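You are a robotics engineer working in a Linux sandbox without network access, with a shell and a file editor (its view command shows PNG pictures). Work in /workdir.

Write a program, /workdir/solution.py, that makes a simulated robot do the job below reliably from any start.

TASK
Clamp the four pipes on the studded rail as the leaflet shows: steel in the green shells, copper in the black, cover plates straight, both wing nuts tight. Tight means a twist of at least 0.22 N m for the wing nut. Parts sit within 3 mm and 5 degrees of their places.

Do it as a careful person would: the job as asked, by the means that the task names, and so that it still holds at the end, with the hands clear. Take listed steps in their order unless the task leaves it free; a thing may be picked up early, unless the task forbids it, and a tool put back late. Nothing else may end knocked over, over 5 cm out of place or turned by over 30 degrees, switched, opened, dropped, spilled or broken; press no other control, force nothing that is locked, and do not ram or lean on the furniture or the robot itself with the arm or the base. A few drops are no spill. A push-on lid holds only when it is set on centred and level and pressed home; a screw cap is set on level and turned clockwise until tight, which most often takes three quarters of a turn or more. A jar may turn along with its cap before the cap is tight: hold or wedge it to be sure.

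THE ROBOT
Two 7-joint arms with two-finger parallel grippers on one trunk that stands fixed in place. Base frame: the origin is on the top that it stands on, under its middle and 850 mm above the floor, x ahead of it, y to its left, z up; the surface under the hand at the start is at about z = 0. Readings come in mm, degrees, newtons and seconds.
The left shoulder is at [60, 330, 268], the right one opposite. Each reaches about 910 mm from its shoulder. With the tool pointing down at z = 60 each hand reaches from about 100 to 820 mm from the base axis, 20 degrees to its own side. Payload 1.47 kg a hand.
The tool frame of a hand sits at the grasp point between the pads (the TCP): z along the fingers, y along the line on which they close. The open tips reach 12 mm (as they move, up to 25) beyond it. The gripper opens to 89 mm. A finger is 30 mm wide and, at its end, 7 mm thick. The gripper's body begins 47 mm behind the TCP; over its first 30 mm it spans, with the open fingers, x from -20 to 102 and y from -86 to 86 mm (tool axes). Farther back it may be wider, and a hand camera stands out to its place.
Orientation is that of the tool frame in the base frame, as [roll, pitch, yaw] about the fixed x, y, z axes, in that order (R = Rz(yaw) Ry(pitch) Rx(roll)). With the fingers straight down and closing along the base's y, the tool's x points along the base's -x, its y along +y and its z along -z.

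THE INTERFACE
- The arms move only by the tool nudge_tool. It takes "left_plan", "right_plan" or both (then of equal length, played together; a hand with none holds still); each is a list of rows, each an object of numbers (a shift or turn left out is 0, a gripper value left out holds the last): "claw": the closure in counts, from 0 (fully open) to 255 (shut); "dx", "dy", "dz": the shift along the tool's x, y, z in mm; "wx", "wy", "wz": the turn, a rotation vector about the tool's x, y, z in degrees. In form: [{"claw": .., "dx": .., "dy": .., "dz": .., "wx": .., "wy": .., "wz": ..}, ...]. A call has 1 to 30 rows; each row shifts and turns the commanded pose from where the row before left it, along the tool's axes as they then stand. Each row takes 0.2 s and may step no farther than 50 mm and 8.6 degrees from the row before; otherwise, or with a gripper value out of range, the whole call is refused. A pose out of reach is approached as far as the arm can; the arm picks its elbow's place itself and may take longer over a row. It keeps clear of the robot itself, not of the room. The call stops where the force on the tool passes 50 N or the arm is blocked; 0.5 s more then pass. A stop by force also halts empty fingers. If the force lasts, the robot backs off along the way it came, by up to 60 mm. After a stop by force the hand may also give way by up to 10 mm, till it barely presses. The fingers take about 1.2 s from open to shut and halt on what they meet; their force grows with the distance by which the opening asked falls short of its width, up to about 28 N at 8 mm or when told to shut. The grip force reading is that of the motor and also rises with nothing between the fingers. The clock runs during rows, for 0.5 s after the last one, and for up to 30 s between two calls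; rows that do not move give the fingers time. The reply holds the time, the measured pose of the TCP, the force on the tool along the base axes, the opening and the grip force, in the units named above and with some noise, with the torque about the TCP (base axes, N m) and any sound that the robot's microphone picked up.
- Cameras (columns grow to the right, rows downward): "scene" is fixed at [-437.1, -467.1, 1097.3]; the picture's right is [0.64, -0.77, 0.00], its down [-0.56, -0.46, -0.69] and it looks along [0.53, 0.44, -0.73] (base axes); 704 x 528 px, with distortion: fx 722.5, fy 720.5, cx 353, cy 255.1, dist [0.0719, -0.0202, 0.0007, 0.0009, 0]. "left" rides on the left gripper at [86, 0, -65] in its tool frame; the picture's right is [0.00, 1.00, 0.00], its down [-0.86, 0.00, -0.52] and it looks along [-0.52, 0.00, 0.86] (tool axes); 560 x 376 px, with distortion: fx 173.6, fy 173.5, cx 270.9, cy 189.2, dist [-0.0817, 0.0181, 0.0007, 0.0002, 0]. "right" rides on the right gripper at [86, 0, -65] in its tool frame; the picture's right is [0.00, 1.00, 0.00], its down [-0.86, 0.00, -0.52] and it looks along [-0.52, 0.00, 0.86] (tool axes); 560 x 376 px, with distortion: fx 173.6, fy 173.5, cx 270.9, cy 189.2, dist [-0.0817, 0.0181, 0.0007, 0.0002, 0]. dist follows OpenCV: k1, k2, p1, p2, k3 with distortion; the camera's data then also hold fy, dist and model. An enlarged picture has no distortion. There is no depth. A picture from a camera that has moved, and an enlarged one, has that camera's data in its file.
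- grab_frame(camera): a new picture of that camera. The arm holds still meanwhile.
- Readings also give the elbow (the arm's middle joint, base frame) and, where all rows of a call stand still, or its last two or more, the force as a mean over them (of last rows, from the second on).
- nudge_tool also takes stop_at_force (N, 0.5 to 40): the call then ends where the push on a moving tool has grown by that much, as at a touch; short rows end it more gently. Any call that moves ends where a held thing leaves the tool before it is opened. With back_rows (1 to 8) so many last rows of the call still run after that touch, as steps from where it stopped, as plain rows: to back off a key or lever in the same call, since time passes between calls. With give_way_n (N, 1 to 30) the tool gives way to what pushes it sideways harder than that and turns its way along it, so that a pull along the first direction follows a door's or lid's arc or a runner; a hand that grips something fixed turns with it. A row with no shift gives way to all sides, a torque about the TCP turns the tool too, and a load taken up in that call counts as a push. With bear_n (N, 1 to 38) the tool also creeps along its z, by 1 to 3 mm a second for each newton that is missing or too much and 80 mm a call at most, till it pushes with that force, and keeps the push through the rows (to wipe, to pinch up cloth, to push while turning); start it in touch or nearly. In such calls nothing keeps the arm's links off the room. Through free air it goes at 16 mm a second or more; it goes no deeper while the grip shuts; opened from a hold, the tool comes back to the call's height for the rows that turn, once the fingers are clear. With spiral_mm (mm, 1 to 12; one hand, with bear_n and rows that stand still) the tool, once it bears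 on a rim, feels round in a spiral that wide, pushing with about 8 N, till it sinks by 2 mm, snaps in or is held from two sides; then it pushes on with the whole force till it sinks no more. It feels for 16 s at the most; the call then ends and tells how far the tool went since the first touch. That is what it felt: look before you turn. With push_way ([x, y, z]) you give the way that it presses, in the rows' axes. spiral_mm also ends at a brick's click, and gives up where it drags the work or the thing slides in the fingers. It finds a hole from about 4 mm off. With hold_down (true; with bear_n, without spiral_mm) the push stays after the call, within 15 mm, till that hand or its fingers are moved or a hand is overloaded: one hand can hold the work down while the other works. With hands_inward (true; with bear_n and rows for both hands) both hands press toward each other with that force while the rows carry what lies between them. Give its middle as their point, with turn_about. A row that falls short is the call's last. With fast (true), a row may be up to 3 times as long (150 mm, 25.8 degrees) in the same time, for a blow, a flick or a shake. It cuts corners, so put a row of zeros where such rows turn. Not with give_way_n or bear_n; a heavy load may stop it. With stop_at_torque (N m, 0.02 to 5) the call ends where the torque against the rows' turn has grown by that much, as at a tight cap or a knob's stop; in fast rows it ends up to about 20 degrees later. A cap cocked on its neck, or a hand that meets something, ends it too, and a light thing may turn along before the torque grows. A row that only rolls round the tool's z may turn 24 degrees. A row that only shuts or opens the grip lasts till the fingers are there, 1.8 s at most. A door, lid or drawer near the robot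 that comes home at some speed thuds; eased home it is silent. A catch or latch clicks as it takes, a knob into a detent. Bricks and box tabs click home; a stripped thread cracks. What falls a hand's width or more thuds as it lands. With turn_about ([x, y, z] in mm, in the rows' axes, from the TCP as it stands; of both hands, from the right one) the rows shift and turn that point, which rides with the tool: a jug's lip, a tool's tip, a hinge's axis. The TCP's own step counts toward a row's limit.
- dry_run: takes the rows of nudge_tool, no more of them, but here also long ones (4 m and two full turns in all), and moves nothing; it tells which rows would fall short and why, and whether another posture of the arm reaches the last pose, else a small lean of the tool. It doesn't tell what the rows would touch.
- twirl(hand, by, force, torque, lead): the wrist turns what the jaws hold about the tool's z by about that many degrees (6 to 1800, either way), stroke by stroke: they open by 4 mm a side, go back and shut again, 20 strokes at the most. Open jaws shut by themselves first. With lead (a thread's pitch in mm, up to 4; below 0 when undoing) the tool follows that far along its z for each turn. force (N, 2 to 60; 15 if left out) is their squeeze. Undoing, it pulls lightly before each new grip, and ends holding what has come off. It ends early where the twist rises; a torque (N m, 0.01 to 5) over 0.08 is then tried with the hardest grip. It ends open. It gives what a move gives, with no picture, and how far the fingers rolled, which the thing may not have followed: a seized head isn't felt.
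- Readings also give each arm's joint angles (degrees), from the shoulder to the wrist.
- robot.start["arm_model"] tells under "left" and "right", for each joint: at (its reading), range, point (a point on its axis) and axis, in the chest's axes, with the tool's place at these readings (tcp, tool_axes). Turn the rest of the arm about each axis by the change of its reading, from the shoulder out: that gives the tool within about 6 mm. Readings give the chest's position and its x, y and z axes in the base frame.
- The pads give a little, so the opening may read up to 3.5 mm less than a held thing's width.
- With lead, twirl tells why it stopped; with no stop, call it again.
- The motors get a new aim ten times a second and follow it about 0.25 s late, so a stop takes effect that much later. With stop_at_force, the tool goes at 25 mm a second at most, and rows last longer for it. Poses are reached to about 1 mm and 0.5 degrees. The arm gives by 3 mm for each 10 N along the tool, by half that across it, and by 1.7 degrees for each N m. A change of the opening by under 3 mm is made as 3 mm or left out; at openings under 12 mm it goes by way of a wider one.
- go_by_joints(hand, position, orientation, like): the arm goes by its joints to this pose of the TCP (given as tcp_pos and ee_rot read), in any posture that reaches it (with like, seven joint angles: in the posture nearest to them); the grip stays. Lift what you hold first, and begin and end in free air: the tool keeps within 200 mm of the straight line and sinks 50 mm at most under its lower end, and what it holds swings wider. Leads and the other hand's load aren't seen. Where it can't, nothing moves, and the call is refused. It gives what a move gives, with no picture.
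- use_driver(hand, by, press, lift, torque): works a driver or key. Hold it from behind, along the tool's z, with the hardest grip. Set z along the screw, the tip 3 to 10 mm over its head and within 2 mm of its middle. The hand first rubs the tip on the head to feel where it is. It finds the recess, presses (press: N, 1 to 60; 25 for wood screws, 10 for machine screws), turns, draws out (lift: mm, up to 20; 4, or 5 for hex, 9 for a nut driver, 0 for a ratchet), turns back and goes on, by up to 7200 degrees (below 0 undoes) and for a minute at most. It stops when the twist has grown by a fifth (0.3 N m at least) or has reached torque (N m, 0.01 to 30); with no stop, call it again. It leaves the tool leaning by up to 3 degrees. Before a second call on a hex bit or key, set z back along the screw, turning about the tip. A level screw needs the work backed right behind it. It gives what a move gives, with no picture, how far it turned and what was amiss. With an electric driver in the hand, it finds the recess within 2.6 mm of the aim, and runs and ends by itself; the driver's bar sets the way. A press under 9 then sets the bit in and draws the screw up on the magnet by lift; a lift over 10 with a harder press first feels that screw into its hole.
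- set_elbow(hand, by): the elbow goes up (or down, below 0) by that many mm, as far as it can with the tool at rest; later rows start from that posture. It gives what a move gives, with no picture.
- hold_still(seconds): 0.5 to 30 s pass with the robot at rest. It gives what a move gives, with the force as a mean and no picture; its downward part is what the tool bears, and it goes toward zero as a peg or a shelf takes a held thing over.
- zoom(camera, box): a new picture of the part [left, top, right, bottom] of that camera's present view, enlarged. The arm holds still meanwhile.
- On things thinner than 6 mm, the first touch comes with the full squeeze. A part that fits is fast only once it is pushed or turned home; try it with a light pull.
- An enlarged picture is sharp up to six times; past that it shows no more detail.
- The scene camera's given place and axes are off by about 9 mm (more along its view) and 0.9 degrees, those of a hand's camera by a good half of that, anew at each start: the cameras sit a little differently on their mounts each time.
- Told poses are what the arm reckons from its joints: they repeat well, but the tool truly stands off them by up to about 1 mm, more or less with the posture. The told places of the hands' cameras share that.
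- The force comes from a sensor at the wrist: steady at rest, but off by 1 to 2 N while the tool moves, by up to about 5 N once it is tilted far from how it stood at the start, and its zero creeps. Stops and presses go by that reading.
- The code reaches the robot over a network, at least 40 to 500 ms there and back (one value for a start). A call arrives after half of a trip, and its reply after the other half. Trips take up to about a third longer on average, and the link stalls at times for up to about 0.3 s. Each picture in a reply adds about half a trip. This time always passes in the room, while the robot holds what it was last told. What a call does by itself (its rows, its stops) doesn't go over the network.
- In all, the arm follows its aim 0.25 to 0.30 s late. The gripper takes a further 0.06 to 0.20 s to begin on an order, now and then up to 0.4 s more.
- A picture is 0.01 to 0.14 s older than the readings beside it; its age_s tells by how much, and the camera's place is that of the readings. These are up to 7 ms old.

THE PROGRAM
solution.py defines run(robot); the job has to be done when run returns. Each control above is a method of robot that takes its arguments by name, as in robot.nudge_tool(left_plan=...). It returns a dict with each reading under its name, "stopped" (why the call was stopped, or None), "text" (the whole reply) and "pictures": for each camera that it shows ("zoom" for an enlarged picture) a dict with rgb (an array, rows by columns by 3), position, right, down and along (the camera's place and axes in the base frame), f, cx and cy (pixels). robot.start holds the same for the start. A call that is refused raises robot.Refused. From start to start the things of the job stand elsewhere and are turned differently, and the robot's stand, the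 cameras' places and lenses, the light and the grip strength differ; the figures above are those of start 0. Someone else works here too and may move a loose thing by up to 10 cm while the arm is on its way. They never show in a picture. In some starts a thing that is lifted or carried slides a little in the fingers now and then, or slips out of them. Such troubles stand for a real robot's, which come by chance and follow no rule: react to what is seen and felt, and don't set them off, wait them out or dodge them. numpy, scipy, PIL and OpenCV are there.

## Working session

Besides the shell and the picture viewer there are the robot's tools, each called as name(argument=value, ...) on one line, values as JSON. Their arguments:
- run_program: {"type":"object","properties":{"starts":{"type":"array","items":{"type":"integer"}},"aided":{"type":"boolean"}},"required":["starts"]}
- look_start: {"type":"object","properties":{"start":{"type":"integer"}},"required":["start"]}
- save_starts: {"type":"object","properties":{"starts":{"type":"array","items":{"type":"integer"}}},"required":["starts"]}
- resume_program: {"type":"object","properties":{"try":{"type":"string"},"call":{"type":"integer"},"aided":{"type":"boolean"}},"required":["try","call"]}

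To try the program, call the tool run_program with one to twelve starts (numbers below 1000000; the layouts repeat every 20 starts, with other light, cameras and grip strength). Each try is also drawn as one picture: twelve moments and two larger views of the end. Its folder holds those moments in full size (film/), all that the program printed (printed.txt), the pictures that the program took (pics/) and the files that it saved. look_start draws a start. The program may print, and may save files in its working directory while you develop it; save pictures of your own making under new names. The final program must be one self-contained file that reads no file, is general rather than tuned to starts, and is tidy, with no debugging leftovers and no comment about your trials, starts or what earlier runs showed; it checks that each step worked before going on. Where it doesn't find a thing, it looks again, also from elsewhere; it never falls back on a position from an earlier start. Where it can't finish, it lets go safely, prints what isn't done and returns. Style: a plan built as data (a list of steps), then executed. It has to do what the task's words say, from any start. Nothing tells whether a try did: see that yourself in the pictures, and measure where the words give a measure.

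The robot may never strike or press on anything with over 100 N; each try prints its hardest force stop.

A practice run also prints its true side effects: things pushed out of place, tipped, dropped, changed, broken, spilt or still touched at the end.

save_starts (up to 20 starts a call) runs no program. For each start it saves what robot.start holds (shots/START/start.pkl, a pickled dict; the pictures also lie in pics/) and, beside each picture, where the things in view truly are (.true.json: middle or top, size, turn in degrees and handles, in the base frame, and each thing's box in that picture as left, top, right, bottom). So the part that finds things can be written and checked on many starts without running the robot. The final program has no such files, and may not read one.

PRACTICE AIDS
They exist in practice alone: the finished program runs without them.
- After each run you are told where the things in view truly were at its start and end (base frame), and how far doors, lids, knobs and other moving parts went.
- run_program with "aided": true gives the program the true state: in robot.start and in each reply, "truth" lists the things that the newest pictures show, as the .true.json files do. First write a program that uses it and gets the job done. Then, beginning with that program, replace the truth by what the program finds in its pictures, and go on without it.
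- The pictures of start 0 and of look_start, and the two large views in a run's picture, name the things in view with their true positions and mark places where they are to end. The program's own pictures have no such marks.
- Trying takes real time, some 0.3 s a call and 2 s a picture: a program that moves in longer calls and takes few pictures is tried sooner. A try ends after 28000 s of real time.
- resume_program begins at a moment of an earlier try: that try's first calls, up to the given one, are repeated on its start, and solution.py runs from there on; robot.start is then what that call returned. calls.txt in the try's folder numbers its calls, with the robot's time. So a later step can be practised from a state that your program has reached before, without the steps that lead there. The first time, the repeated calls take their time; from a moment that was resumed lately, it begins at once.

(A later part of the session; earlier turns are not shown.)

run_program(starts=[20,69,36,33,67,51], aided=true)

```text
start 20: the program ran to its end; ended at 219 s after 129 calls; force stops 0; side effects: none; picture: runs/028_start20/film.png
truly, at the start (base frame, mm): green clamp shell middle [257.0, 82.0, 21.0], turned 23.0 degrees; green clamp shell middle [106.0, 45.0, 9.0], turned -2.0 degrees; green clamp shell middle [190.0, -70.0, 21.0], turned -90.0 degrees; green clamp shell middle [190.0, -140.0, 21.0], turned -90.0 degrees; steel pipe middle [290.0, 495.0, 32.0], turned 0.0 degrees; steel pipe middle [290.0, 551.0, 32.0], turned 0.0 degrees; black clamp shell middle [118.0, 175.0, 16.0], turned -87.0 degrees; black clamp shell middle [291.0, 0.0, 19.0], turned -90.0 degrees; black clamp shell middle [291.0, -70.0, 19.0], turned -90.0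 degrees; black clamp shell middle [291.0, -140.0, 19.0], turned -90.0 degrees; copper pipe middle [290.0, 604.0, 29.0], turned 0.0 degrees; copper pipe middle [290.0, 654.0, 29.0], turned 0.0 degrees; cover plate middle [390.0, -15.0, 24.0], turned -90.0 degrees; cover plate middle [390.0, -80.0, 24.0], turned -90.0 degrees; wing nut middle [503.0, -72.0, 20.0], turned 8.0 degrees; wing nut middle [427.0, -185.0, 10.0], turned 98.0 degrees
truly, at the end (base frame, mm): green clamp shell middle [257.0, 82.0, 21.0], turned 23.0 degrees; green clamp shell middle [106.0, 45.0, 9.0], turned -2.0 degrees; green clamp shell middle [190.0, -70.0, 21.0], turned -90.0 degrees; green clamp shell middle [190.0, -140.0, 21.0], turned -90.0 degrees; steel pipe middle [290.0, 495.0, 32.0], turned 0.0 degrees; steel pipe middle [290.0, 551.0, 32.0], turned 0.0 degrees; black clamp shell middle [118.0, 175.0, 16.0], turned -87.0 degrees; black clamp shell middle [291.0, 0.0, 19.0], turned -90.0 degrees; black clamp shell middle [291.0, -70.0, 19.0], turned -90.0 degrees; black clamp shell middle [291.0, -140.0, 19.0], turned -90.0 degrees; copper pipe middle [290.0, 604.0, 29.0], turned 0.0 degrees; copper pipe middle [290.0, 654.0, 29.0], turned 0.0 degrees; cover plate middle [390.0, -15.0, 24.0], turned -90.0 degrees; cover plate middle [390.0, -80.0, 24.0], turned -90.0 degrees; wing nut middle [387.0, -160.0, 20.0], turned -63.0 degrees; wing nut middle [427.0, -185.0, 10.0], turned 98.0 degrees
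70 wing nut tight on the left stud: the fingers did not get hold of the wing nut
76 wing nut tight on the left stud: the wing nut needs another grip
92 wing nut tight on the left stud: the fingers did not get hold of the wing nut
98 wing nut tight on the left stud: the wing nut needs another grip
112 wing nut tight on the left stud: the fingers did not get hold of the wing nut
114 wing nut tight on the left stud: the wing nut needs another grip
131 wing nut tight on the left stud: the fingers did not get hold of the wing nut
131 FAILED every attempt failed
134 wing nut tight on the right stud: the wing nut needs another grip
147 wing nut tight on the right stud: the fingers did not get hold of the wing nut
153 wing nut tight on the right stud: the wing nut needs another grip
171 wing nut tight on the right stud: the fingers did not get hold of the wing nut
178 wing nut tight on the right stud: the wing nut needs another grip
200 wing nut tight on the right stud: the fingers did not get hold of the wing nut
202 wing nut tight on the right stud: the wing nut needs another grip
219 wing nut tight on the right stud: the fingers did not get hold of the wing nut
219 FAILED every attempt failed

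start 69: the program ran to its end; ended at 271 s after 128 calls; force stops 0; side effects: none; picture: runs/028_start69/film.png
truly, at the start (base frame, mm): green clamp shell middle [167.0, 2.0, 15.0], turned 0.0 degrees; green clamp shell middle [201.0, -125.0, 21.0], turned -70.0 degrees; green clamp shell middle [240.0, -220.0, 21.0], turned -90.0 degrees; green clamp shell middle [240.0, -290.0, 21.0], turned -90.0 degrees; steel pipe middle [340.0, 345.0, 32.0], turned 0.0 degrees; steel pipe middle [340.0, 401.0, 32.0], turned 0.0 degrees; black clamp shell middle [319.0, -63.0, 19.0], turned -36.0 degrees; black clamp shell middle [522.0, -139.0, 19.0], turned 58.0 degrees; black clamp shell middle [341.0, -220.0, 19.0], turned -90.0 degrees; black clamp shell middle [341.0, -290.0, 19.0], turned -90.0 degrees; copper pipe middle [340.0, 454.0, 29.0], turned 0.0 degrees; copper pipe middle [340.0, 504.0, 29.0], turned 0.0 degrees; cover plate middle [440.0, -165.0, 24.0], turned -90.0 degrees; cover plate middle [440.0, -230.0, 24.0], turned -90.0 degrees; wing nut middle [318.0, -145.0, 20.0], turned 18.0 degrees; wing nut middle [565.0, -232.0, 20.0], turned 88.0 degrees
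truly, at the end (base frame, mm): green clamp shell middle [167.0, 2.0, 15.0], turned 0.0 degrees; green clamp shell middle [201.0, -125.0, 21.0], turned -70.0 degrees; green clamp shell middle [240.0, -220.0, 21.0], turned -90.0 degrees; green clamp shell middle [240.0, -290.0, 21.0], turned -90.0 degrees; steel pipe middle [340.0, 345.0, 32.0], turned 0.0 degrees; steel pipe middle [340.0, 401.0, 32.0], turned 0.0 degrees; black clamp shell middle [319.0, -63.0, 19.0], turned -36.0 degrees; black clamp shell middle [522.0, -139.0, 19.0], turned 58.0 degrees; black clamp shell middle [341.0, -220.0, 19.0], turned -90.0 degrees; black clamp shell middle [341.0, -290.0, 19.0], turned -90.0 degrees; copper pipe middle [340.0, 454.0, 29.0], turned 0.0 degrees; copper pipe middle [340.0, 504.0, 29.0], turned 0.0 degrees; cover plate middle [440.0, -165.0, 24.0], turned -90.0 degrees; cover plate middle [440.0, -230.0, 24.0], turned -90.0 degrees; wing nut middle [316.0, -156.0, 20.0], turned -35.0 degrees; wing nut middle [565.0, -232.0, 20.0], turned 88.0 degrees
54 wing nut tight on the left stud: the fingers did not get hold of the wing nut
65 wing nut tight on the left stud: the wing nut needs another grip
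109 wing nut tight on the left stud: the wing nut needs another grip
118 wing nut tight on the left stud: the wing nut needs another grip
123 wing nut tight on the left stud: the wing nut needs another grip
147 wing nut tight on the left stud: the fingers did not get hold of the wing nut
161 wing nut tight on the left stud: the wing nut needs another grip
161 FAILED every attempt failed
178 wing nut tight on the right stud: the fingers did not get hold of the wing nut
179 wing nut tight on the right stud: the wing nut needs another grip
195 wing nut tight on the right stud: the fingers did not get hold of the wing nut
202 wing nut tight on the right stud: the wing nut needs another grip
244 wing nut tight on the right stud: the wing nut needs another grip
265 wing nut tight on the right stud: the fingers did not get hold of the wing nut
271 wing nut tight on the right stud: the wing nut needs another grip
271 FAILED every attempt failed

start 36: the program ran to its end; ended at 133 s after 83 calls; force stops 0; side effects: none; picture: runs/028_start36/film.png
truly, at the start (base frame, mm): green clamp shell middle [270.0, -13.0, 21.0], turned -40.0 degrees; green clamp shell middle [190.0, -100.0, 21.0], turned -90.0 degrees; green clamp shell middle [190.0, -170.0, 21.0], turned -90.0 degrees; green clamp shell middle [190.0, -240.0, 21.0], turned -90.0 degrees; steel pipe middle [290.0, 395.0, 32.0], turned 0.0 degrees; steel pipe middle [290.0, 451.0, 32.0], turned 0.0 degrees; black clamp shell middle [315.0, 115.0, 19.0], turned -1.0 degrees; black clamp shell middle [477.0, -226.0, 19.0], turned -37.0 degrees; black clamp shell middle [291.0, -170.0, 19.0], turned -90.0 degrees; black clamp shell middle [291.0, -240.0, 19.0], turned -90.0 degrees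; copper pipe middle [290.0, 504.0, 29.0], turned 0.0 degrees; copper pipe middle [290.0, 554.0, 29.0], turned 0.0 degrees; cover plate middle [390.0, -115.0, 24.0], turned -90.0 degrees; cover plate middle [390.0, -180.0, 24.0], turned -90.0 degrees; wing nut middle [298.0, -282.0, 9.0], turned -166.0 degrees; wing nut middle [517.0, -91.0, 20.0], turned -117.0 degrees
truly, at the end (base frame, mm): green clamp shell middle [270.0, -13.0, 21.0], turned -40.0 degrees; green clamp shell middle [190.0, -100.0, 21.0], turned -90.0 degrees; green clamp shell middle [190.0, -170.0, 21.0], turned -90.0 degrees; green clamp shell middle [190.0, -240.0, 21.0], turned -90.0 degrees; steel pipe middle [290.0, 395.0, 32.0], turned 0.0 degrees; steel pipe middle [290.0, 451.0, 32.0], turned 0.0 degrees; black clamp shell middle [315.0, 115.0, 19.0], turned -1.0 degrees; black clamp shell middle [477.0, -226.0, 19.0], turned -37.0 degrees; black clamp shell middle [291.0, -170.0, 19.0], turned -90.0 degrees; black clamp shell middle [291.0, -240.0, 19.0], turned -90.0 degrees; copper pipe middle [290.0, 504.0, 29.0], turned 0.0 degrees; copper pipe middle [290.0, 554.0, 29.0], turned 0.0 degrees; cover plate middle [390.0, -115.0, 24.0], turned -90.0 degrees; cover plate middle [390.0, -180.0, 24.0], turned -90.0 degrees; wing nut middle [304.0, -300.0, 11.0], turned 176.0 degrees; wing nut middle [511.0, -91.0, 20.0], turned -82.0 degrees
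42 wing nut tight on the left stud: the fingers did not get hold of the wing nut
45 wing nut tight on the left stud: the wing nut needs another grip
51 wing nut tight on the left stud: the wing nut is not where it was
72 ready
72 wing nut tight on the right stud: no wing nut can be taken
80 wing nut tight on the right stud: no wing nut can be taken
89 wing nut tight on the right stud: no wing nut can be taken
97 wing nut tight on the right stud: no wing nut can be taken
106 wing nut tight on the right stud: no wing nut can be taken
115 wing nut tight on the right stud: no wing nut can be taken
124 wing nut tight on the right stud: no wing nut can be taken
132 wing nut tight on the right stud: no wing nut can be taken
132 FAILED every attempt failed

start 33: the program ran to its end; ended at 190 s after 107 calls; force stops 0; side effects: none; picture: runs/028_start33/film.png
truly, at the start (base frame, mm): green clamp shell middle [278.0, -32.0, 21.0], turned 85.0 degrees; green clamp shell middle [240.0, -150.0, 21.0], turned -90.0 degrees; green clamp shell middle [240.0, -220.0, 21.0], turned -90.0 degrees; green clamp shell middle [240.0, -290.0, 21.0], turned -90.0 degrees; steel pipe middle [340.0, 345.0, 32.0], turned 0.0 degrees; steel pipe middle [340.0, 401.0, 32.0], turned 0.0 degrees; black clamp shell middle [341.0, -80.0, 19.0], turned -90.0 degrees; black clamp shell middle [550.0, -154.0, 19.0], turned 11.0 degrees; black clamp shell middle [341.0, -220.0, 19.0], turned -90.0 degrees; black clamp shell middle [341.0, -290.0, 19.0], turned -90.0 degrees; copper pipe middle [340.0, 454.0, 29.0], turned 0.0 degrees; copper pipe middle [340.0, 504.0, 29.0], turned 0.0 degrees; cover plate middle [440.0, -165.0, 24.0], turned -90.0 degrees; cover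 plate middle [440.0, -230.0, 24.0], turned -90.0 degrees; wing nut middle [541.0, -294.0, 20.0], turned -117.0 degrees; wing nut middle [471.0, -345.0, 7.0], turned 44.0 degrees
truly, at the end (base frame, mm): green clamp shell middle [278.0, -32.0, 21.0], turned 85.0 degrees; green clamp shell middle [240.0, -150.0, 21.0], turned -90.0 degrees; green clamp shell middle [240.0, -220.0, 21.0], turned -90.0 degrees; green clamp shell middle [240.0, -290.0, 21.0], turned -90.0 degrees; steel pipe middle [340.0, 345.0, 32.0], turned 0.0 degrees; steel pipe middle [340.0, 401.0, 32.0], turned 0.0 degrees; black clamp shell middle [341.0, -80.0, 19.0], turned -90.0 degrees; black clamp shell middle [550.0, -154.0, 19.0], turned 11.0 degrees; black clamp shell middle [341.0, -220.0, 19.0], turned -90.0 degrees; black clamp shell middle [341.0, -290.0, 19.0], turned -90.0 degrees; copper pipe middle [340.0, 454.0, 29.0], turned 0.0 degrees; copper pipe middle [340.0, 504.0, 29.0], turned 0.0 degrees; cover plate middle [440.0, -165.0, 24.0], turned -90.0 degrees; cover plate middle [440.0, -230.0, 24.0], turned -90.0 degrees; wing nut middle [506.0, -289.0, 23.0], turned 135.0 degrees; wing nut middle [454.0, -348.0, 8.0], turned 46.0 degrees
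60 ready
115 wing nut tight on the right stud: the fingers did not get hold of the wing nut
129 wing nut tight on the right stud: the fingers did not get hold of the wing nut
143 wing nut tight on the right stud: the fingers did not get hold of the wing nut
156 wing nut tight on the right stud: the fingers did not get hold of the wing nut
190 wing nut tight on the right stud: the fingers did not get hold of the wing nut
190 FAILED every attempt failed

start 67: the program ran to its end; ended at 282 s after 141 calls; force stops 0; side effects: none; picture: runs/028_start67/film.png
truly, at the start (base frame, mm): green clamp shell middle [169.0, -104.0, 18.0], turned -47.0 degrees; green clamp shell middle [240.0, -200.0, 21.0], turned -90.0 degrees; green clamp shell middle [240.0, -270.0, 21.0], turned -90.0 degrees; green clamp shell middle [240.0, -340.0, 21.0], turned -90.0 degrees; steel pipe middle [340.0, 295.0, 32.0], turned 0.0 degrees; steel pipe middle [340.0, 351.0, 32.0], turned 0.0 degrees; black clamp shell middle [546.0, -245.0, 19.0], turned 19.0 degrees; black clamp shell middle [171.0, 40.0, 17.0], turned -77.0 degrees; black clamp shell middle [341.0, -270.0, 19.0], turned -90.0 degrees; black clamp shell middle [341.0, -340.0, 19.0], turned -90.0 degrees; copper pipe middle [340.0, 404.0, 29.0], turned 0.0 degrees; copper pipe middle [340.0, 454.0, 29.0], turned 0.0 degrees; cover plate middle [440.0, -215.0, 24.0], turned -90.0 degrees; cover plate middle [440.0, -280.0, 24.0], turned -90.0 degrees; wing nut middle [318.0, -214.0, 20.0], turned 49.0 degrees; wing nut middle [504.0, -176.0, 20.0], turned 178.0 degrees
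truly, at the end (base frame, mm): green clamp shell middle [169.0, -104.0, 18.0], turned -47.0 degrees; green clamp shell middle [240.0, -200.0, 21.0], turned -90.0 degrees; green clamp shell middle [240.0, -270.0, 21.0], turned -90.0 degrees; green clamp shell middle [240.0, -340.0, 21.0], turned -90.0 degrees; steel pipe middle [340.0, 295.0, 32.0], turned 0.0 degrees; steel pipe middle [340.0, 351.0, 32.0], turned 0.0 degrees; black clamp shell middle [546.0, -245.0, 19.0], turned 19.0 degrees; black clamp shell middle [171.0, 40.0, 17.0], turned -77.0 degrees; black clamp shell middle [341.0, -270.0, 19.0], turned -90.0 degrees; black clamp shell middle [341.0, -340.0, 19.0], turned -90.0 degrees; copper pipe middle [340.0, 404.0, 29.0], turned 0.0 degrees; copper pipe middle [340.0, 454.0, 29.0], turned 0.0 degrees; cover plate middle [440.0, -215.0, 24.0], turned -90.0 degrees; cover plate middle [440.0, -280.0, 24.0], turned -90.0 degrees; wing nut middle [517.0, -338.0, 20.0], turned -5.0 degrees; wing nut middle [504.0, -176.0, 20.0], turned 178.0 degrees
53 wing nut tight on the left stud: the wing nut needs another grip
80 wing nut tight on the left stud: the fingers did not get hold of the wing nut
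90 wing nut tight on the left stud: the wing nut needs another grip
105 wing nut tight on the left stud: the wing nut needs another grip
113 wing nut tight on the left stud: the wing nut needs another grip
133 wing nut tight on the left stud: the fingers did not get hold of the wing nut
139 wing nut tight on the left stud: the wing nut needs another grip
171 FAILED every attempt failed
187 wing nut tight on the right stud: the fingers did not get hold of the wing nut
192 wing nut tight on the right stud: the wing nut needs another grip
211 wing nut tight on the right stud: the fingers did not get hold of the wing nut
217 wing nut tight on the right stud: the wing nut needs another grip
235 wing nut tight on the right stud: the fingers did not get hold of the wing nut
237 wing nut tight on the right stud: the wing nut needs another grip
282 wing nut tight on the right stud: the fingers did not get hold of the wing nut
282 FAILED every attempt failed

start 51: the program ran to its end; ended at 364 s after 170 calls; force stops 0; side effects: none; picture: runs/028_start51/film.png
truly, at the start (base frame, mm): green clamp shell middle [146.0, -23.0, 21.0], turned 143.0 degrees; green clamp shell middle [135.0, 77.0, 21.0], turned 8.0 degrees; green clamp shell middle [190.0, -170.0, 21.0], turned -90.0 degrees; green clamp shell middle [190.0, -240.0, 21.0], turned -90.0 degrees; steel pipe middle [290.0, 395.0, 32.0], turned 0.0 degrees; steel pipe middle [290.0, 451.0, 32.0], turned 0.0 degrees; black clamp shell middle [291.0, -30.0, 19.0], turned -90.0 degrees; black clamp shell middle [383.0, -270.0, 19.0], turned 16.0 degrees; black clamp shell middle [291.0, -170.0, 19.0], turned -90.0 degrees; black clamp shell middle [291.0, -240.0, 19.0], turned -90.0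 degrees; copper pipe middle [290.0, 504.0, 29.0], turned 0.0 degrees; copper pipe middle [290.0, 554.0, 29.0], turned 0.0 degrees; cover plate middle [390.0, -115.0, 24.0], turned -90.0 degrees; cover plate middle [390.0, -180.0, 24.0], turned -90.0 degrees; wing nut middle [480.0, -134.0, 20.0], turned -141.0 degrees; wing nut middle [115.0, -151.0, 8.0], turned -56.0 degrees
truly, at the end (base frame, mm): green clamp shell middle [146.0, -23.0, 21.0], turned 143.0 degrees; green clamp shell middle [135.0, 77.0, 21.0], turned 8.0 degrees; green clamp shell middle [190.0, -170.0, 21.0], turned -90.0 degrees; green clamp shell middle [190.0, -240.0, 21.0], turned -90.0 degrees; steel pipe middle [290.0, 395.0, 32.0], turned 0.0 degrees; steel pipe middle [290.0, 451.0, 32.0], turned 0.0 degrees; black clamp shell middle [291.0, -30.0, 19.0], turned -90.0 degrees; black clamp shell middle [383.0, -270.0, 19.0], turned 16.0 degrees; black clamp shell middle [291.0, -170.0, 19.0], turned -90.0 degrees; black clamp shell middle [291.0, -240.0, 19.0], turned -90.0 degrees; copper pipe middle [290.0, 504.0, 29.0], turned 0.0 degrees; copper pipe middle [290.0, 554.0, 29.0], turned 0.0 degrees; cover plate middle [390.0, -115.0, 24.0], turned -90.0 degrees; cover plate middle [390.0, -180.0, 24.0], turned -90.0 degrees; wing nut middle [215.0, -99.0, 19.0], turned 14.0 degrees; wing nut middle [115.0, -151.0, 8.0], turned -56.0 degrees
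131 wing nut tight on the left stud: the wing nut needs another grip
227 wing nut tight on the left stud: the fingers did not get hold of the wing nut
239 wing nut tight on the left stud: the wing nut needs another grip
270 FAILED every attempt failed
290 wing nut tight on the right stud: the fingers did not get hold of the wing nut
298 wing nut tight on the right stud: the wing nut needs another grip
317 wing nut tight on the right stud: the fingers did not get hold of the wing nut
324 wing nut tight on the right stud: the wing nut needs another grip
343 wing nut tight on the right stud: the fingers did not get hold of the wing nut
346 wing nut tight on the right stud: the wing nut needs another grip
356 wing nut tight on the right stud: the wing nut needs another grip
363 wing nut tight on the right stud: the wing nut needs another push
363 FAILED every attempt failed
```

```bash
cd /workdir; ls; wc -l src/*.py dev/*.py; ls runs | tail -20
```

```text
dev
pics
runs
shots
solution.py
src
start0
v
    85 src/a_head.py
   122 src/b_arm.py
   251 src/c_shapes.py
   288 src/d_hand.py
   162 src/e1_view.py
   152 src/e2_fit.py
   159 src/e3_find.py
   103 src/e4_setup.py
   217 src/f_choose.py
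   247 src/g_handle.py
   108 src/h_job.py
    24 dev/arm1.py
    36 dev/blind.py
    28 dev/cal1.py
    32 dev/cal2.py
    26 dev/cal3.py
    24 dev/cal4.py
     6 dev/cal5.py
    16 dev/cal6.py
    15 dev/cal7.py
    11 dev/cal8.py
     7 dev/dry.py
     2 dev/embed.py
    21 dev/f1.py
    40 dev/fake.py
    32 dev/geo1.py
    22 dev/geo2.py
    17 dev/geo3.py
    19 dev/geo4.py
    75 dev/hook.py
    16 dev/kin.py
    13 dev/lay.py
    70 dev/lib2.py
    40 dev/load.py
    11 dev/mont.py
    20 dev/moves.py
     2 dev/off.py
    25 dev/p1.py
    52 dev/p2.py
    43 dev/p3.py
    25 dev/p4.py
    24 dev/plan1.py
    48 dev/plib.py
    30 dev/q1.py
     8 dev/q2.py
    19 dev/q3.py
    18 dev/q4.py
    41 dev/r1.py
    14 dev/r2.py
    22 dev/r3.py
    16 dev/r4.py
    15 dev/sal.py
     3 dev/show.py
     2 dev/state.py
    10 dev/stopnut.py
    21 dev/t1.py
    13 dev/t2.py
     9 dev/t3.py
    14 dev/t4.py
     9 dev/t5.py
     3 dev/tmp.py
    16 dev/truth.py
    79 dev/vis.py
  3098 total
018_start54
019_start45
020_start45
021_start45
022_start45
022_start48
022_start52
022_start54
023_start45
024_start45
025_start45
026_start45
027_start28
027_start34
028_start20
028_start33
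028_start36
028_start51
028_start67
028_start69
```

```bash
cd /workdir; cat src/a_head.py src/b_arm.py src/c_shapes.py
```

```text
"""Clamps four pipes on the studded rail, in the order of the leaflet.

The hand cameras find every part by fitting its shape to the picture. Each grip and
each path is checked against a model of the bench before the arm moves, and each
placed part is measured before the next one is fetched. The job itself is PLAN, at
the end of the file. Lengths are in mm, angles in degrees, poses 4 x 4 matrices.
"""
import contextlib
import heapq
import itertools
from dataclasses import dataclass, field

import cv2
import numpy as np
from scipy.spatial.transform import Rotation


class Trouble(Exception):
    """A step did not go as it should."""


class Refusal(Trouble):
    """The robot declined a call, and nothing moved."""


# ---------------------------------------------------------------- poses

def shift(x=0.0, y=0.0, z=0.0):
    pose = np.eye(4)
    pose[:3, 3] = x, y, z
    return pose


def twist(six):
    """The pose given by a shift and a rotation vector."""
    pose = shift(*six[:3])
    pose[:3, :3] = cv2.Rodrigues(np.radians(np.array(six[3:], float)))[0]
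    return pose


def turn(x=0.0, y=0.0, z=0.0):
    return twist([0, 0, 0, x, y, z])


def untwist(pose):
    return np.r_[pose[:3, 3], Rotation.from_matrix(pose[:3, :3]).as_rotvec(degrees=True)]


def inverse(pose):
    back = np.eye(4)
    back[:3, :3] = pose[:3, :3].T
    back[:3, 3] = -pose[:3, 3] @ pose[:3, :3]
    return back


def apply(pose, points):
    """Points carried by a pose, or by each of a stack of poses."""
    moved = np.asarray(points, float) @ np.swapaxes(pose[..., :3, :3], -1, -2)
    return moved + (pose[..., None, :3, 3] if pose.ndim > 2 else pose[:3, 3])


def apart(a, b):
    """The distance and the angle between two poses."""
    six = untwist(inverse(a) @ b)
    return np.linalg.norm(six[:3]), np.linalg.norm(six[3:])


def angle(a, b):
    return np.degrees(np.arccos(np.clip(np.dot(unit(a), unit(b)), -1, 1)))


def unit(vectors):
    vectors = np.asarray(vectors, float)
    return vectors / (np.linalg.norm(vectors, axis=-1, keepdims=True) + 1e-12)


def aligning(a, b):
    """The smallest turn that takes direction a to direction b."""
    return turn(*unit(np.cross(a, b)) * angle(a, b))


UP = np.array([0.0, 0.0, 1.0])
DOWN = turn(y=180)      # the tool pointing down, its camera toward -x


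# ---------------------------------------------------------------- room and robot as solids

def box(low, high, frame=np.eye(4)):
    """A solid as its middle's pose and its half sizes."""
    low, high = np.array(low, float), np.array(high, float)
    return frame @ shift(*(low + high) / 2), np.abs(high - low) / 2


def moved(frame, boxes):
    return [(frame @ pose, half) for pose, half in boxes]


def distance_to_boxes(points, boxes):
    """Each point's distance from the nearest box, below 0 inside one."""
    flat = points.reshape(-1, 3).astype(np.float32)
    nearest = np.full(len(flat), 1e3, np.float32)
    for pose, half in boxes:
        back = inverse(pose).astype(np.float32)
        over = np.abs(back[:3, :3] @ flat.T + back[:3, 3:]) - half.astype(np.float32)[:, None]
        outside = np.sqrt((np.maximum(over, 0) ** 2).sum(0))
        nearest = np.minimum(nearest, outside + np.minimum(over.max(0), 0))
    return nearest.reshape(points.shape[:-1])


def distance_between_balls(a, a_radius, b, b_radius):
    """The least gap between two sets of balls, for each of a stack of postures."""
    square = (a ** 2).sum(-1)[..., :, None] + (b ** 2).sum(-1)[..., None, :] - 2 * a @ np.swapaxes(b, -1, -2)
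    return (np.sqrt(np.maximum(square, 0)) - a_radius[:, None] - b_radius).min((-1, -2))


def finger_reach(gap):
    """How far the finger tips stand beyond the tool point at this opening."""
    return np.sqrt(55.0 ** 2 - (gap / 2 - 9) ** 2) - 30.0


def gripper_balls(gap):
    """The gripper as balls (x, y, z, radius) in the tool frame; all but the fingers have a margin."""
    y, z = gap / 2, finger_reach(gap)
    side = [(x, y + 3.3, z - back, 3.4) for x in np.linspace(-12.6, 12.6, 5) for back in (3.4, 10, 18, 27, 36)]
    side += [(x, y + out, z, 0) for x in (-15.5, 15.5) for out in (0, 6.6)]
    side += [(0, y + 7.5, z - 14, 6.5), (0, y + 9, z - 25, 7), (0, y + 12, z - 35, 9),
             (9, y + 11, z - 46, 12), (-9, y + 11, z - 46, 12), (0, y + 19, z - 52, 13),
             (0, y + 26, z - 63, 18), (0, y / 2 + 37, z / 2 - 77, 19),
             (0, 14, -69, 23), (0, 30, -69, 23), (0, 22, -92, 32), (0, 12, -118, 40)]
    side += [(84, 6, -78, 14), (96, 6, -79, 15), (91, 6, -89, 14), (-44, 7, -89, 18), (-44, 7, -108, 18), (0, 42, -162, 14)]
    middle = [(0, 0, -69, 23), (0, 0, -150, 45), (70, 0, -95, 12), (55, 0, -106, 12), (40, 0, -117, 12)]
    return np.array(side + [(x, -y, z, r) for x, y, z, r in side] + middle)


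# The right arm, stretched upward, as (link, x, y, z, radius) from its shoulder; the left is its mirror image.
ARM_BALLS = np.array([
    (0, 0, 0, -262, 62), (0, 0, 0, -200, 48), (0, 0, 0, -160, 48), (0, 0, 0, -120, 48), (1, 0, 0, -70, 50),
    (1, 0, 0, 0, 54), (1, 0, 40, 0, 50), (2, 0, 90, 0, 50), (2, 0, 95, 60, 48), (2, 0, 55, 120, 48),
    (2, 0, 0, 170, 48), (3, 0, 0, 240, 50), (3, 52, -20, 293, 50), (4, 52, -85, 293, 46), (4, 15, -85, 340, 44),
    (4, -25, -20, 385, 48), (4, -25, 0, 440, 44), (5, -25, 0, 490, 42), (5, -25, -35, 550, 42),
    (5, -25, -72, 600, 40), (5, -25, -72, 635, 40), (6, -25, -10, 635, 42), (6, -101, 0, 605, 42),
    (6, -101, 0, 650, 42), (6, -101, 0, 700, 42)], float)
MAST_BALLS = np.array([(-10 - 0.33 * h, 0, 120 + h, 32 + 0.02 * h) for h in range(0, 560, 35)]
                      + [(-140, y, 790, 90) for y in (-50, 50)] + [(0, 0, 35, 58)], float)
ROBOT_FEET = [box((-110, -32, 92), (75, 32, 120)),
              *[box((-r, -r, 0), (r, r, top), shift(x, y) @ turn(z=yaw))
                for x, y, r, top in ((0, 0, 42, 90), (60, 330, 47, 12), (60, -330, 47, 12)) for yaw in (0, 30, 60)]]


class Chain:
    """An arm's kinematics, for many postures at once."""

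    def __init__(self, model, chest, mirrored):
        self.limits = np.array(model['range']) - [(0, 0), (0, 0), (0, 0), (-30, 2), (0, 0), (0, 0), (-6, 6)]
        self.points, self.axes = apply(chest, model['point']), unit(model['axis']) @ chest[:3, :3].T
        tool = shift(*model['tcp'])
        tool[:3, :3] = Rotation.from_matrix(np.transpose(model['tool_axes'])).as_matrix()
        upright = self.links(-np.array([model['at']]))[0]
        self.points = np.array([apply(link, point) for link, point in zip(upright, self.points)])
        self.axes = np.array([link[:3, :3] @ axis for link, axis in zip(upright, self.axes)])
        self.tool_at_zero = upright[7] @ chest @ tool
        self.ball_link, self.ball_radius = ARM_BALLS[:, 0].astype(int), ARM_BALLS[:, 4]
        self.ball_centre = self.points[0] + ARM_BALLS[:, 1:4] * (1, -1 if mirrored else 1, 1)

    def links(self, joints):
        poses = np.tile(np.eye(4), (len(joints), 8, 1, 1))
        for i, (axis, point) in enumerate(zip(self.axes, self.points)):
            cross, angles = np.cross(np.eye(3), axis), np.radians(joints[:, i])[:, None, None]
            step = poses[:, i + 1]
            step[:, :3, :3] += np.sin(angles) * cross + (1 - np.cos(angles)) * (cross @ cross)
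            step[:, :3, 3] = point - step[:, :3, :3] @ point
            poses[:, i + 1] = poses[:, i] @ step
        return poses

    def tool(self, joints):
        return self.links(np.array([joints], float))[0, 7] @ self.tool_at_zero

    def balls(self, joints):
        """The arm's ball centres and the tool's poses."""
        links = self.links(joints)
        own = links[:, self.ball_link]
        return (own[..., :3, :3] @ self.ball_centre[..., None])[..., 0] + own[..., :3, 3], links[:, 7] @ self.tool_at_zero

    def solve(self, goal, seeds, rounds=30):
        """From each seed, the nearby posture that puts the tool at the goal, and whether there is one."""
        joints = np.array(seeds, float)
        for _ in range(rounds):
            links = self.links(joints)
            tool = links[:, 7] @ self.tool_at_zero
            spin = Rotation.from_matrix(goal[:3, :3] @ np.swapaxes(tool[:, :3, :3], 1, 2)).as_rotvec()
            error = np.c_[(goal[:3, 3] - tool[:, :3, 3]) / 300, spin]
            size = np.linalg.norm(error, axis=1)
            if size.max() < 1e-4:
                break
            axes = (links[:, :7, :3, :3] @ self.axes[..., None])[..., 0]
            points = (links[:, :7, :3, :3] @ self.points[..., None])[..., 0] + links[:, :7, :3, 3]
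            slopes = np.concatenate([np.cross(axes, tool[:, None, :3, 3] - points) / 300, axes], 2)
            damped = np.swapaxes(slopes, 1, 2) @ slopes + (1e-5 + 0.05 * size ** 2)[:, None, None] * np.eye(6)
            joints += np.degrees(slopes @ np.linalg.solve(damped, error[..., None]))[..., 0]
        middle = self.limits.mean(1)
        return (joints - middle + 180) % 360 - 180 + middle, size < 1e-3

    def slack(self, joints):
        """How far the joint nearest to its end is from it."""
        return np.minimum(joints - self.limits[:, 0], self.limits[:, 1] - joints).min(-1)



# ---------------------------------------------------------------- shapes

def arc(x, y, radius, first=0, last=360, count=25):
    angles = np.radians(np.linspace(first, last, count))[:count - (last - first == 360)]
    return list(np.c_[x + radius * np.cos(angles), y + radius * np.sin(angles)])


def rectangle(x0, y0, x1, y1):
    return [(x0, y0), (x1, y0), (x1, y1), (x0, y1)]


class Prism:
    """An outline drawn out along its frame's z, from low to high."""
    CELL = 0.25

    def __init__(self, outline, low, high, frame=np.eye(4)):
        outline = np.array(outline, float)
        if cv2.contourArea(outline.astype(np.float32), True) < 0:
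            outline = outline[::-1]
        self.outline, self.low, self.high, self.frame = outline, low, high, frame
        self.rings = [apply(frame, np.c_[outline, np.full(len(outline), z)]) for z in (low, high)]
        self.origin = outline.min(0) - 1
        self.mask = np.zeros(((np.ptp(outline, axis=0) + 2) / self.CELL).astype(int)[::-1], np.uint8)
        cv2.fillPoly(self.mask, [np.round((outline - self.origin) / self.CELL).astype(np.int32)], 1)

    def holds(self, points):
        local = apply(inverse(self.frame), points.reshape(-1, 3))
        cell = np.clip((local[:, :2] - self.origin) / self.CELL + 0.5, 0, np.array(self.mask.shape[::-1]) - 1).astype(int)
        within = (self.mask[cell[:, 1], cell[:, 0]] > 0) & (local[:, 2] > self.low) & (local[:, 2] < self.high)
        return within.reshape(points.shape[:-1])

    def edges(self):
        """Each edge as its ends, the normals of the two faces that meet there, and whether it is sharp."""
        (lower, upper), axis = self.rings, self.frame[:3, 2]
        sides = unit(np.cross(np.roll(lower, -1, 0) - lower, axis))
        for i, side in enumerate(sides):
            following = (i + 1) % len(sides)
            yield lower[i], lower[following], side, -axis, True
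            yield upper[i], upper[following], side, axis, True
            yield lower[i], upper[i], side, sides[i - 1], angle(side, sides[i - 1]) > 50


class Shape:
    """Prisms put together, and further edges on them."""

    def __init__(self, prisms, edges=(), spacing=1.5):
        self.prisms, self.spacing = prisms, spacing
        samples = []
        for a, b, first, second, sharp in [edge for prism in prisms for edge in prism.edges()] + list(edges):
            count = max(1, round(np.linalg.norm(b - a) / spacing))
            samples += [np.r_[a + (b - a) * (i + 0.5) / count, unit(b - a), first, second, sharp] for i in range(count)]
        samples = np.array(samples, float)
        samples = samples[~self.holds(samples[:, :3] + 0.5 * unit(samples[:, 6:9] + samples[:, 9:12]))]
        self.points, self.ways, self.first, self.second = np.split(samples[:, :12], 4, 1)
        self.sharp = samples[:, 12] > 0
        self.corners = np.vstack([ring for prism in prisms for ring in prism.rings] or [self.points])
        self.half = np.abs(self.corners).max(0)

    def holds(self, points):
        return np.any([np.zeros(points.shape[:-1], bool)] + [prism.holds(points) for prism in self.prisms], 0)


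def mark(outline, z, facing, closed=True):
    """The edges of an outline on a level face that looks up (1) or down (-1)."""
    line = np.array([(x, y, z) for x, y in outline + outline[:closed]], float)
    return [(a, b, facing * UP, facing * UP, True) for a, b in zip(line, line[1:])]


def bore(radius, half_depth, middle=0.0):
    """The two mouths of a hole along z."""
    return [edge for side in (1, -1) for edge in mark(arc(0, 0, radius, count=17), middle + side * half_depth, side)]


UPRIGHT = turn(x=90)    # the frame of an outline in x and z


def shell_shape(length, height, groove_x, groove_radius):
    top = height / 2
    rim = np.degrees(np.arcsin(0.5 / groove_radius))
    grooves = [p for x in (groove_x, -groove_x) for p in arc(x, top + 0.5, groove_radius, -rim, rim - 180, 13)]
    outline = [(-length / 2, top), (-length / 2, -top), (length / 2, -top), (length / 2, top)] + grooves
    return Shape([Prism(outline, -15, 15, UPRIGHT)], bore(5.2, top))


def nut_shape():
    wing = np.array([(7.3, 1.3), (12, 2.6), (19.5, 10.3), (20.4, 12.8), (19.8, 17.5), (18.5, 20), (16, 20.9),
                     (12.2, 20), (11, 18.8), (7.3, 10.5)]) - (0, 10.45)
    return Shape([Prism(arc(0, 0, 8), -10.45, 0.05)] + [Prism(wing * (side, 1), -1.9, 1.9, UPRIGHT) for side in (1, -1)],
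                 bore(4.1, 5.25, -5.2), spacing=1.0)


# ---------------------------------------------------------------- parts and the ways to hold them

@dataclass(eq=False)
class Grip:
    pose: np.ndarray        # the tool in the part's frame
    width: float
    cost: float
    final: bool             # whether the part may be mounted in this grip


def list_grips(shape, axis, width, headings, offsets, depths, final=True):
    """The grips that close along one of the shape's axes, without meeting anything wider."""
    closing = np.eye(3)[axis]
    others = np.delete(np.arange(3), axis)
    grid = np.zeros((1, 3))
    for other in others:
        steps = np.arange(-shape.half[other] + 0.25, shape.half[other], 0.5 if shape.half[other] < 25 else 1.0)
        grid = (grid[:, None] + np.outer(steps, np.eye(3)[other])).reshape(-1, 3)
    faces = [grid[shape.holds(grid + side * closing * (width / 2 - 0.3))] for side in (1, -1)]
    wider = grid[shape.holds(grid + closing * (width / 2 + 1)) | shape.holds(grid - closing * (width / 2 + 1))]
    for heading, offset, depth in itertools.product(headings, offsets, depths):
        along = twist([0, 0, 0, *closing * heading])[:3, :3] @ -np.eye(3)[others[1]]
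        across = np.cross(closing, along)
        under = [face[np.abs(face @ across - offset) < 15] for face in faces]
        if min(map(len, under)) == 0:
            continue
        tip = max((face @ along).min() for face in under) + depth
        held = min((face[face @ along < tip] for face in under), key=len)
        if ((np.abs(wider @ across - offset) < 17) & (wider @ along < tip + 1)).any() or tip - (grid @ along).min() > 55:
            continue
        bite = np.minimum(tip - held @ along, 16 - np.abs(held @ across - offset))
        cost = 8 / min(bite.max(), 7.5) + 4 / (np.ptp(held @ across) + 4) + np.linalg.norm(held.mean(0)) / 20 + abs(offset) / 20
        for side in (1, -1):
            pose = shift(*offset * across + (tip - finger_reach(width)) * along)
            pose[:3, :3] = np.transpose([side * across, side * closing, along])
            yield Grip(pose, width, cost + 0.4 * (width > 50) + (width > 75), final)


@dataclass(eq=False)
class Kind:
    name: str
    colour: str
    shape: Shape
    grips: list
    rests: list             # the turns in which it can lie
    twins: list             # the turns that leave it as it was
    count: int = 2
    homes: tuple = ()       # where the board has places for it
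    cap_tint: tuple = ()    # for a pipe, the weights of red, green and blue that bring out its caps
    solids: list = None
    grain: float = 2.0      # the mesh of the coarse search
    trials: int = 5         # how many of its best matches are fitted closely
    least: float = 0.3      # the least quality of a true fit

    def __post_init__(self):
        half = self.shape.half
        self.yaw_step = 180 / np.ceil(0.9 * half[0] / self.grain)
        self.solids = self.solids or [box(-half, half)]
        radius = max(half.min(), 6.0)
        spans = np.maximum(half - radius, 0)
        places = [np.linspace(-span, span, int(np.ceil(1.5 * span / radius)) + 1) for span in spans]
        self.balls = np.array([(*centre, radius * 1.2) for centre in itertools.product(*places)])


ALL_ROUND, HALF_TURN = range(0, 360, 15), [np.eye(4), turn(z=180)]


def shell_kind(colour, *sizes):
    shape = shell_shape(*sizes)
    grips = [grip for axis in range(3) for grip in list_grips(
        shape, axis, 2 * shape.half[axis], ALL_ROUND, (0, 10, -10, 22, -22), (5.2, 6.6, 9, 12, 17))]
    return Kind(colour + ' shell', colour, shape, grips, [np.eye(4), turn(x=180), turn(x=90), turn(y=90)], HALF_TURN, 4)


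def pipe_kind(metal, diameter, slots, cap_tint):
    radius = diameter / 2
    shape = Shape([Prism(arc(0, 0, radius), -110, 110, turn(y=90))], spacing=2.5)
    grips = list(list_grips(shape, 1, diameter, (0, 15, -15, 30, -30), (0, 15, -15, 30, -30), (8, 10)))
    half = np.array([110, radius * 0.95, radius * 0.35])
    return Kind(metal + ' pipe', metal, shape, grips, [np.eye(4)], HALF_TURN, homes=[(55, y, 20 + radius) for y in slots],
                cap_tint=cap_tint, solids=[box(-half, half, turn(x=roll)) for roll in range(0, 180, 45)], least=0.25)


def plate_kind():
    shape = Shape([Prism(rectangle(-33, -15, 33, 15), -2.5, 2.5)], bore(4.5, 2.5))
    grips = [grip for axis in (0, 1) for grip in list_grips(shape, axis, 2 * shape.half[axis], (0, 180), (0, 10, -10), (3.7, 4.6))]
    return Kind('cover plate', 'steel', shape, grips, [np.eye(4)], HALF_TURN + [turn(x=180), turn(y=180)],
                homes=[(155, -265, 23), (155, -330, 23)], least=0.4)


def nut_kind():
    shape = nut_shape()
    by_tips = list(list_grips(shape, 0, 40.4, ALL_ROUND, (0, 7, -7, 10, -10), (6, 7.5, 8.7), final=False))
    grips = [*by_tips, *list_grips(shape, 1, 3.8, (0,), (0,), (9,)),
             *list_grips(shape, 2, 20.9, ALL_ROUND, (0, 6, -6), (6, 8, 12), final=False)]
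    rests = [np.eye(4), turn(x=180), turn(x=120)] + [turn(y=roll) @ turn(x=90) for roll in (0, 17, -17)]
    return Kind('wing nut', 'brass', shape, grips, rests, HALF_TURN, grain=1.2, trials=8,
                solids=[box((-8, -8, -10.5), (8, 8, 0)), box((-20.4, -2, -7), (20.4, 2, 10.5))])


GREEN, BLACK = shell_kind('green', 82, 18, 24, 12.7), shell_kind('black', 68, 14.5, 20, 9.2)
STEEL, COPPER = pipe_kind('steel', 25, (245, 301), (1.5, 0.5, -2)), pipe_kind('copper', 18, (354, 404), (2, -4, 2))
PLATE, NUT = plate_kind(), nut_kind()


@dataclass(eq=False)
class Part:
    kind: Kind
    pose: np.ndarray
    placed: bool = False
    shunned: list = field(default_factory=list)     # the grips that have failed on it

    def solids(self):
        return moved(self.pose, self.kind.solids)


# ---------------------------------------------------------------- the fixture, seen from the middle of the rail's foot

STUD_Y, STUD_TIP, BOARD_TOP, SEAT = 62.5, 196.0, 12.0, 116.0
TABLE = box((-1000, -2000, -100), (2000, 2000, 0))
BOARD = box((-105, -425, 0), (285, 417, BOARD_TOP))
BOARD_SHAPE = Shape([Prism(rectangle(-105, -425, 285, 417), 0, BOARD_TOP)], spacing=6)
BLOCKS = [box((130, y - 12, 0), (180, y + 12, 21)) for y in (-265, -330)]
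SUPPORTS = [BOARD, *BLOCKS, box((-27, 232, 0), (137, 414, 20))]
SPOTS = [(x, y, BOARD_TOP) for x, y in ((190, -340), (-20, -330), (-30, -150), (-110, 20), (72, 0), (55, 325), (-130, 200), (70, -500))]


def rail_shape():
    """The rail's top, with its middle at the height of the seats."""
    studs = [Prism(arc(0, y, 4), 0, STUD_TIP - SEAT) for y in (-STUD_Y, STUD_Y)]
    plates = [Prism(rectangle(-42, y - 20, 42, y + 20), -3, 0) for y in (-STUD_Y, STUD_Y)]
    marks = mark(arc(0, 0, 9.5), -3, 1)
    for side in (1, -1):
        marks += mark([(-7, 40 * side), (-7, 27 * side), (7, 27 * side), (7, 40 * side)], -3, 1, closed=False)
        marks += mark([(-40, 100 * side), (40, 100 * side)], -3, 1, closed=False)
    return Shape(studs + plates, marks)


def finger_shape(gap):
    """The outer edges of the fingers' ends as the hand's camera sees them, in the tool's frame."""
    x, y, z = np.eye(3)
    edges = [((16, 6.63, -5), (16, 6.63, -28), x, y), ((16, 2.5, -3.35), (16, 6, -3.35), x, z),
             ((10, 0.4, -1.15), (-10, 0.4, -1.15), -y, z), ((-16.15, 0.4, -5), (-16.15, 0.4, -23), -y, -x),
             ((5.1, 13.5, -11), (5.1, 13.5, -28), x, y), ((5.1, 9.5, -9.5), (5.1, 12.5, -9.5), x, z)]
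    tip = np.array([0.75, gap / 2, finger_reach(gap)])
    return Shape([], [((tip + a) * side, (tip + b) * side, first * side, second * side, False)
                      for a, b, first, second in edges for side in ((1, 1, 1), (1, -1, 1))], spacing=0.6)


RAIL = rail_shape()
RAIL_SOLIDS = [box((-50, -100, 0), (50, 100, SEAT)), *[box((-4, y - 4, SEAT), (4, y + 4, STUD_TIP)) for y in (-STUD_Y, STUD_Y)],
               *[box((-30, y - 20, SEAT), (30, y + 20, 121)) for y in (-STUD_Y, STUD_Y)]]
FLAT_FIXTURE = [BOARD, *BLOCKS, *[box((x - 12, 222, 0), (x + 12, 424, 40)) for x in (-15, 125)]]
TALL_FIXTURE = [
    *[box((95, y - 7, 0), (285, y + 7, 66)) for y in (-198, 198)], box((95, -210, 62), (285, 210, 74)),
    box((0, -212, -14), (302, 212, 1), shift(96, 0, 73) @ turn(y=-60)), box((170, -210, 62), (285, 210, 170)),
    box((313, -900, 0), (450, 900, 105)), box((-150, -900, 0), (450, -525, 70)), box((-150, -900, 0), (450, -640, 260)),
    box((-150, 490, 0), (450, 900, 80)), box((50, 540, 0), (450, 900, 260)), box((450, -1500, 0), (600, 1500, 1500))]
UNSEEN = [box((150, -900, 0), (900, 900, 210)), box((440, -900, 0), (900, 900, 335))]      # kept clear of until the board is found
```

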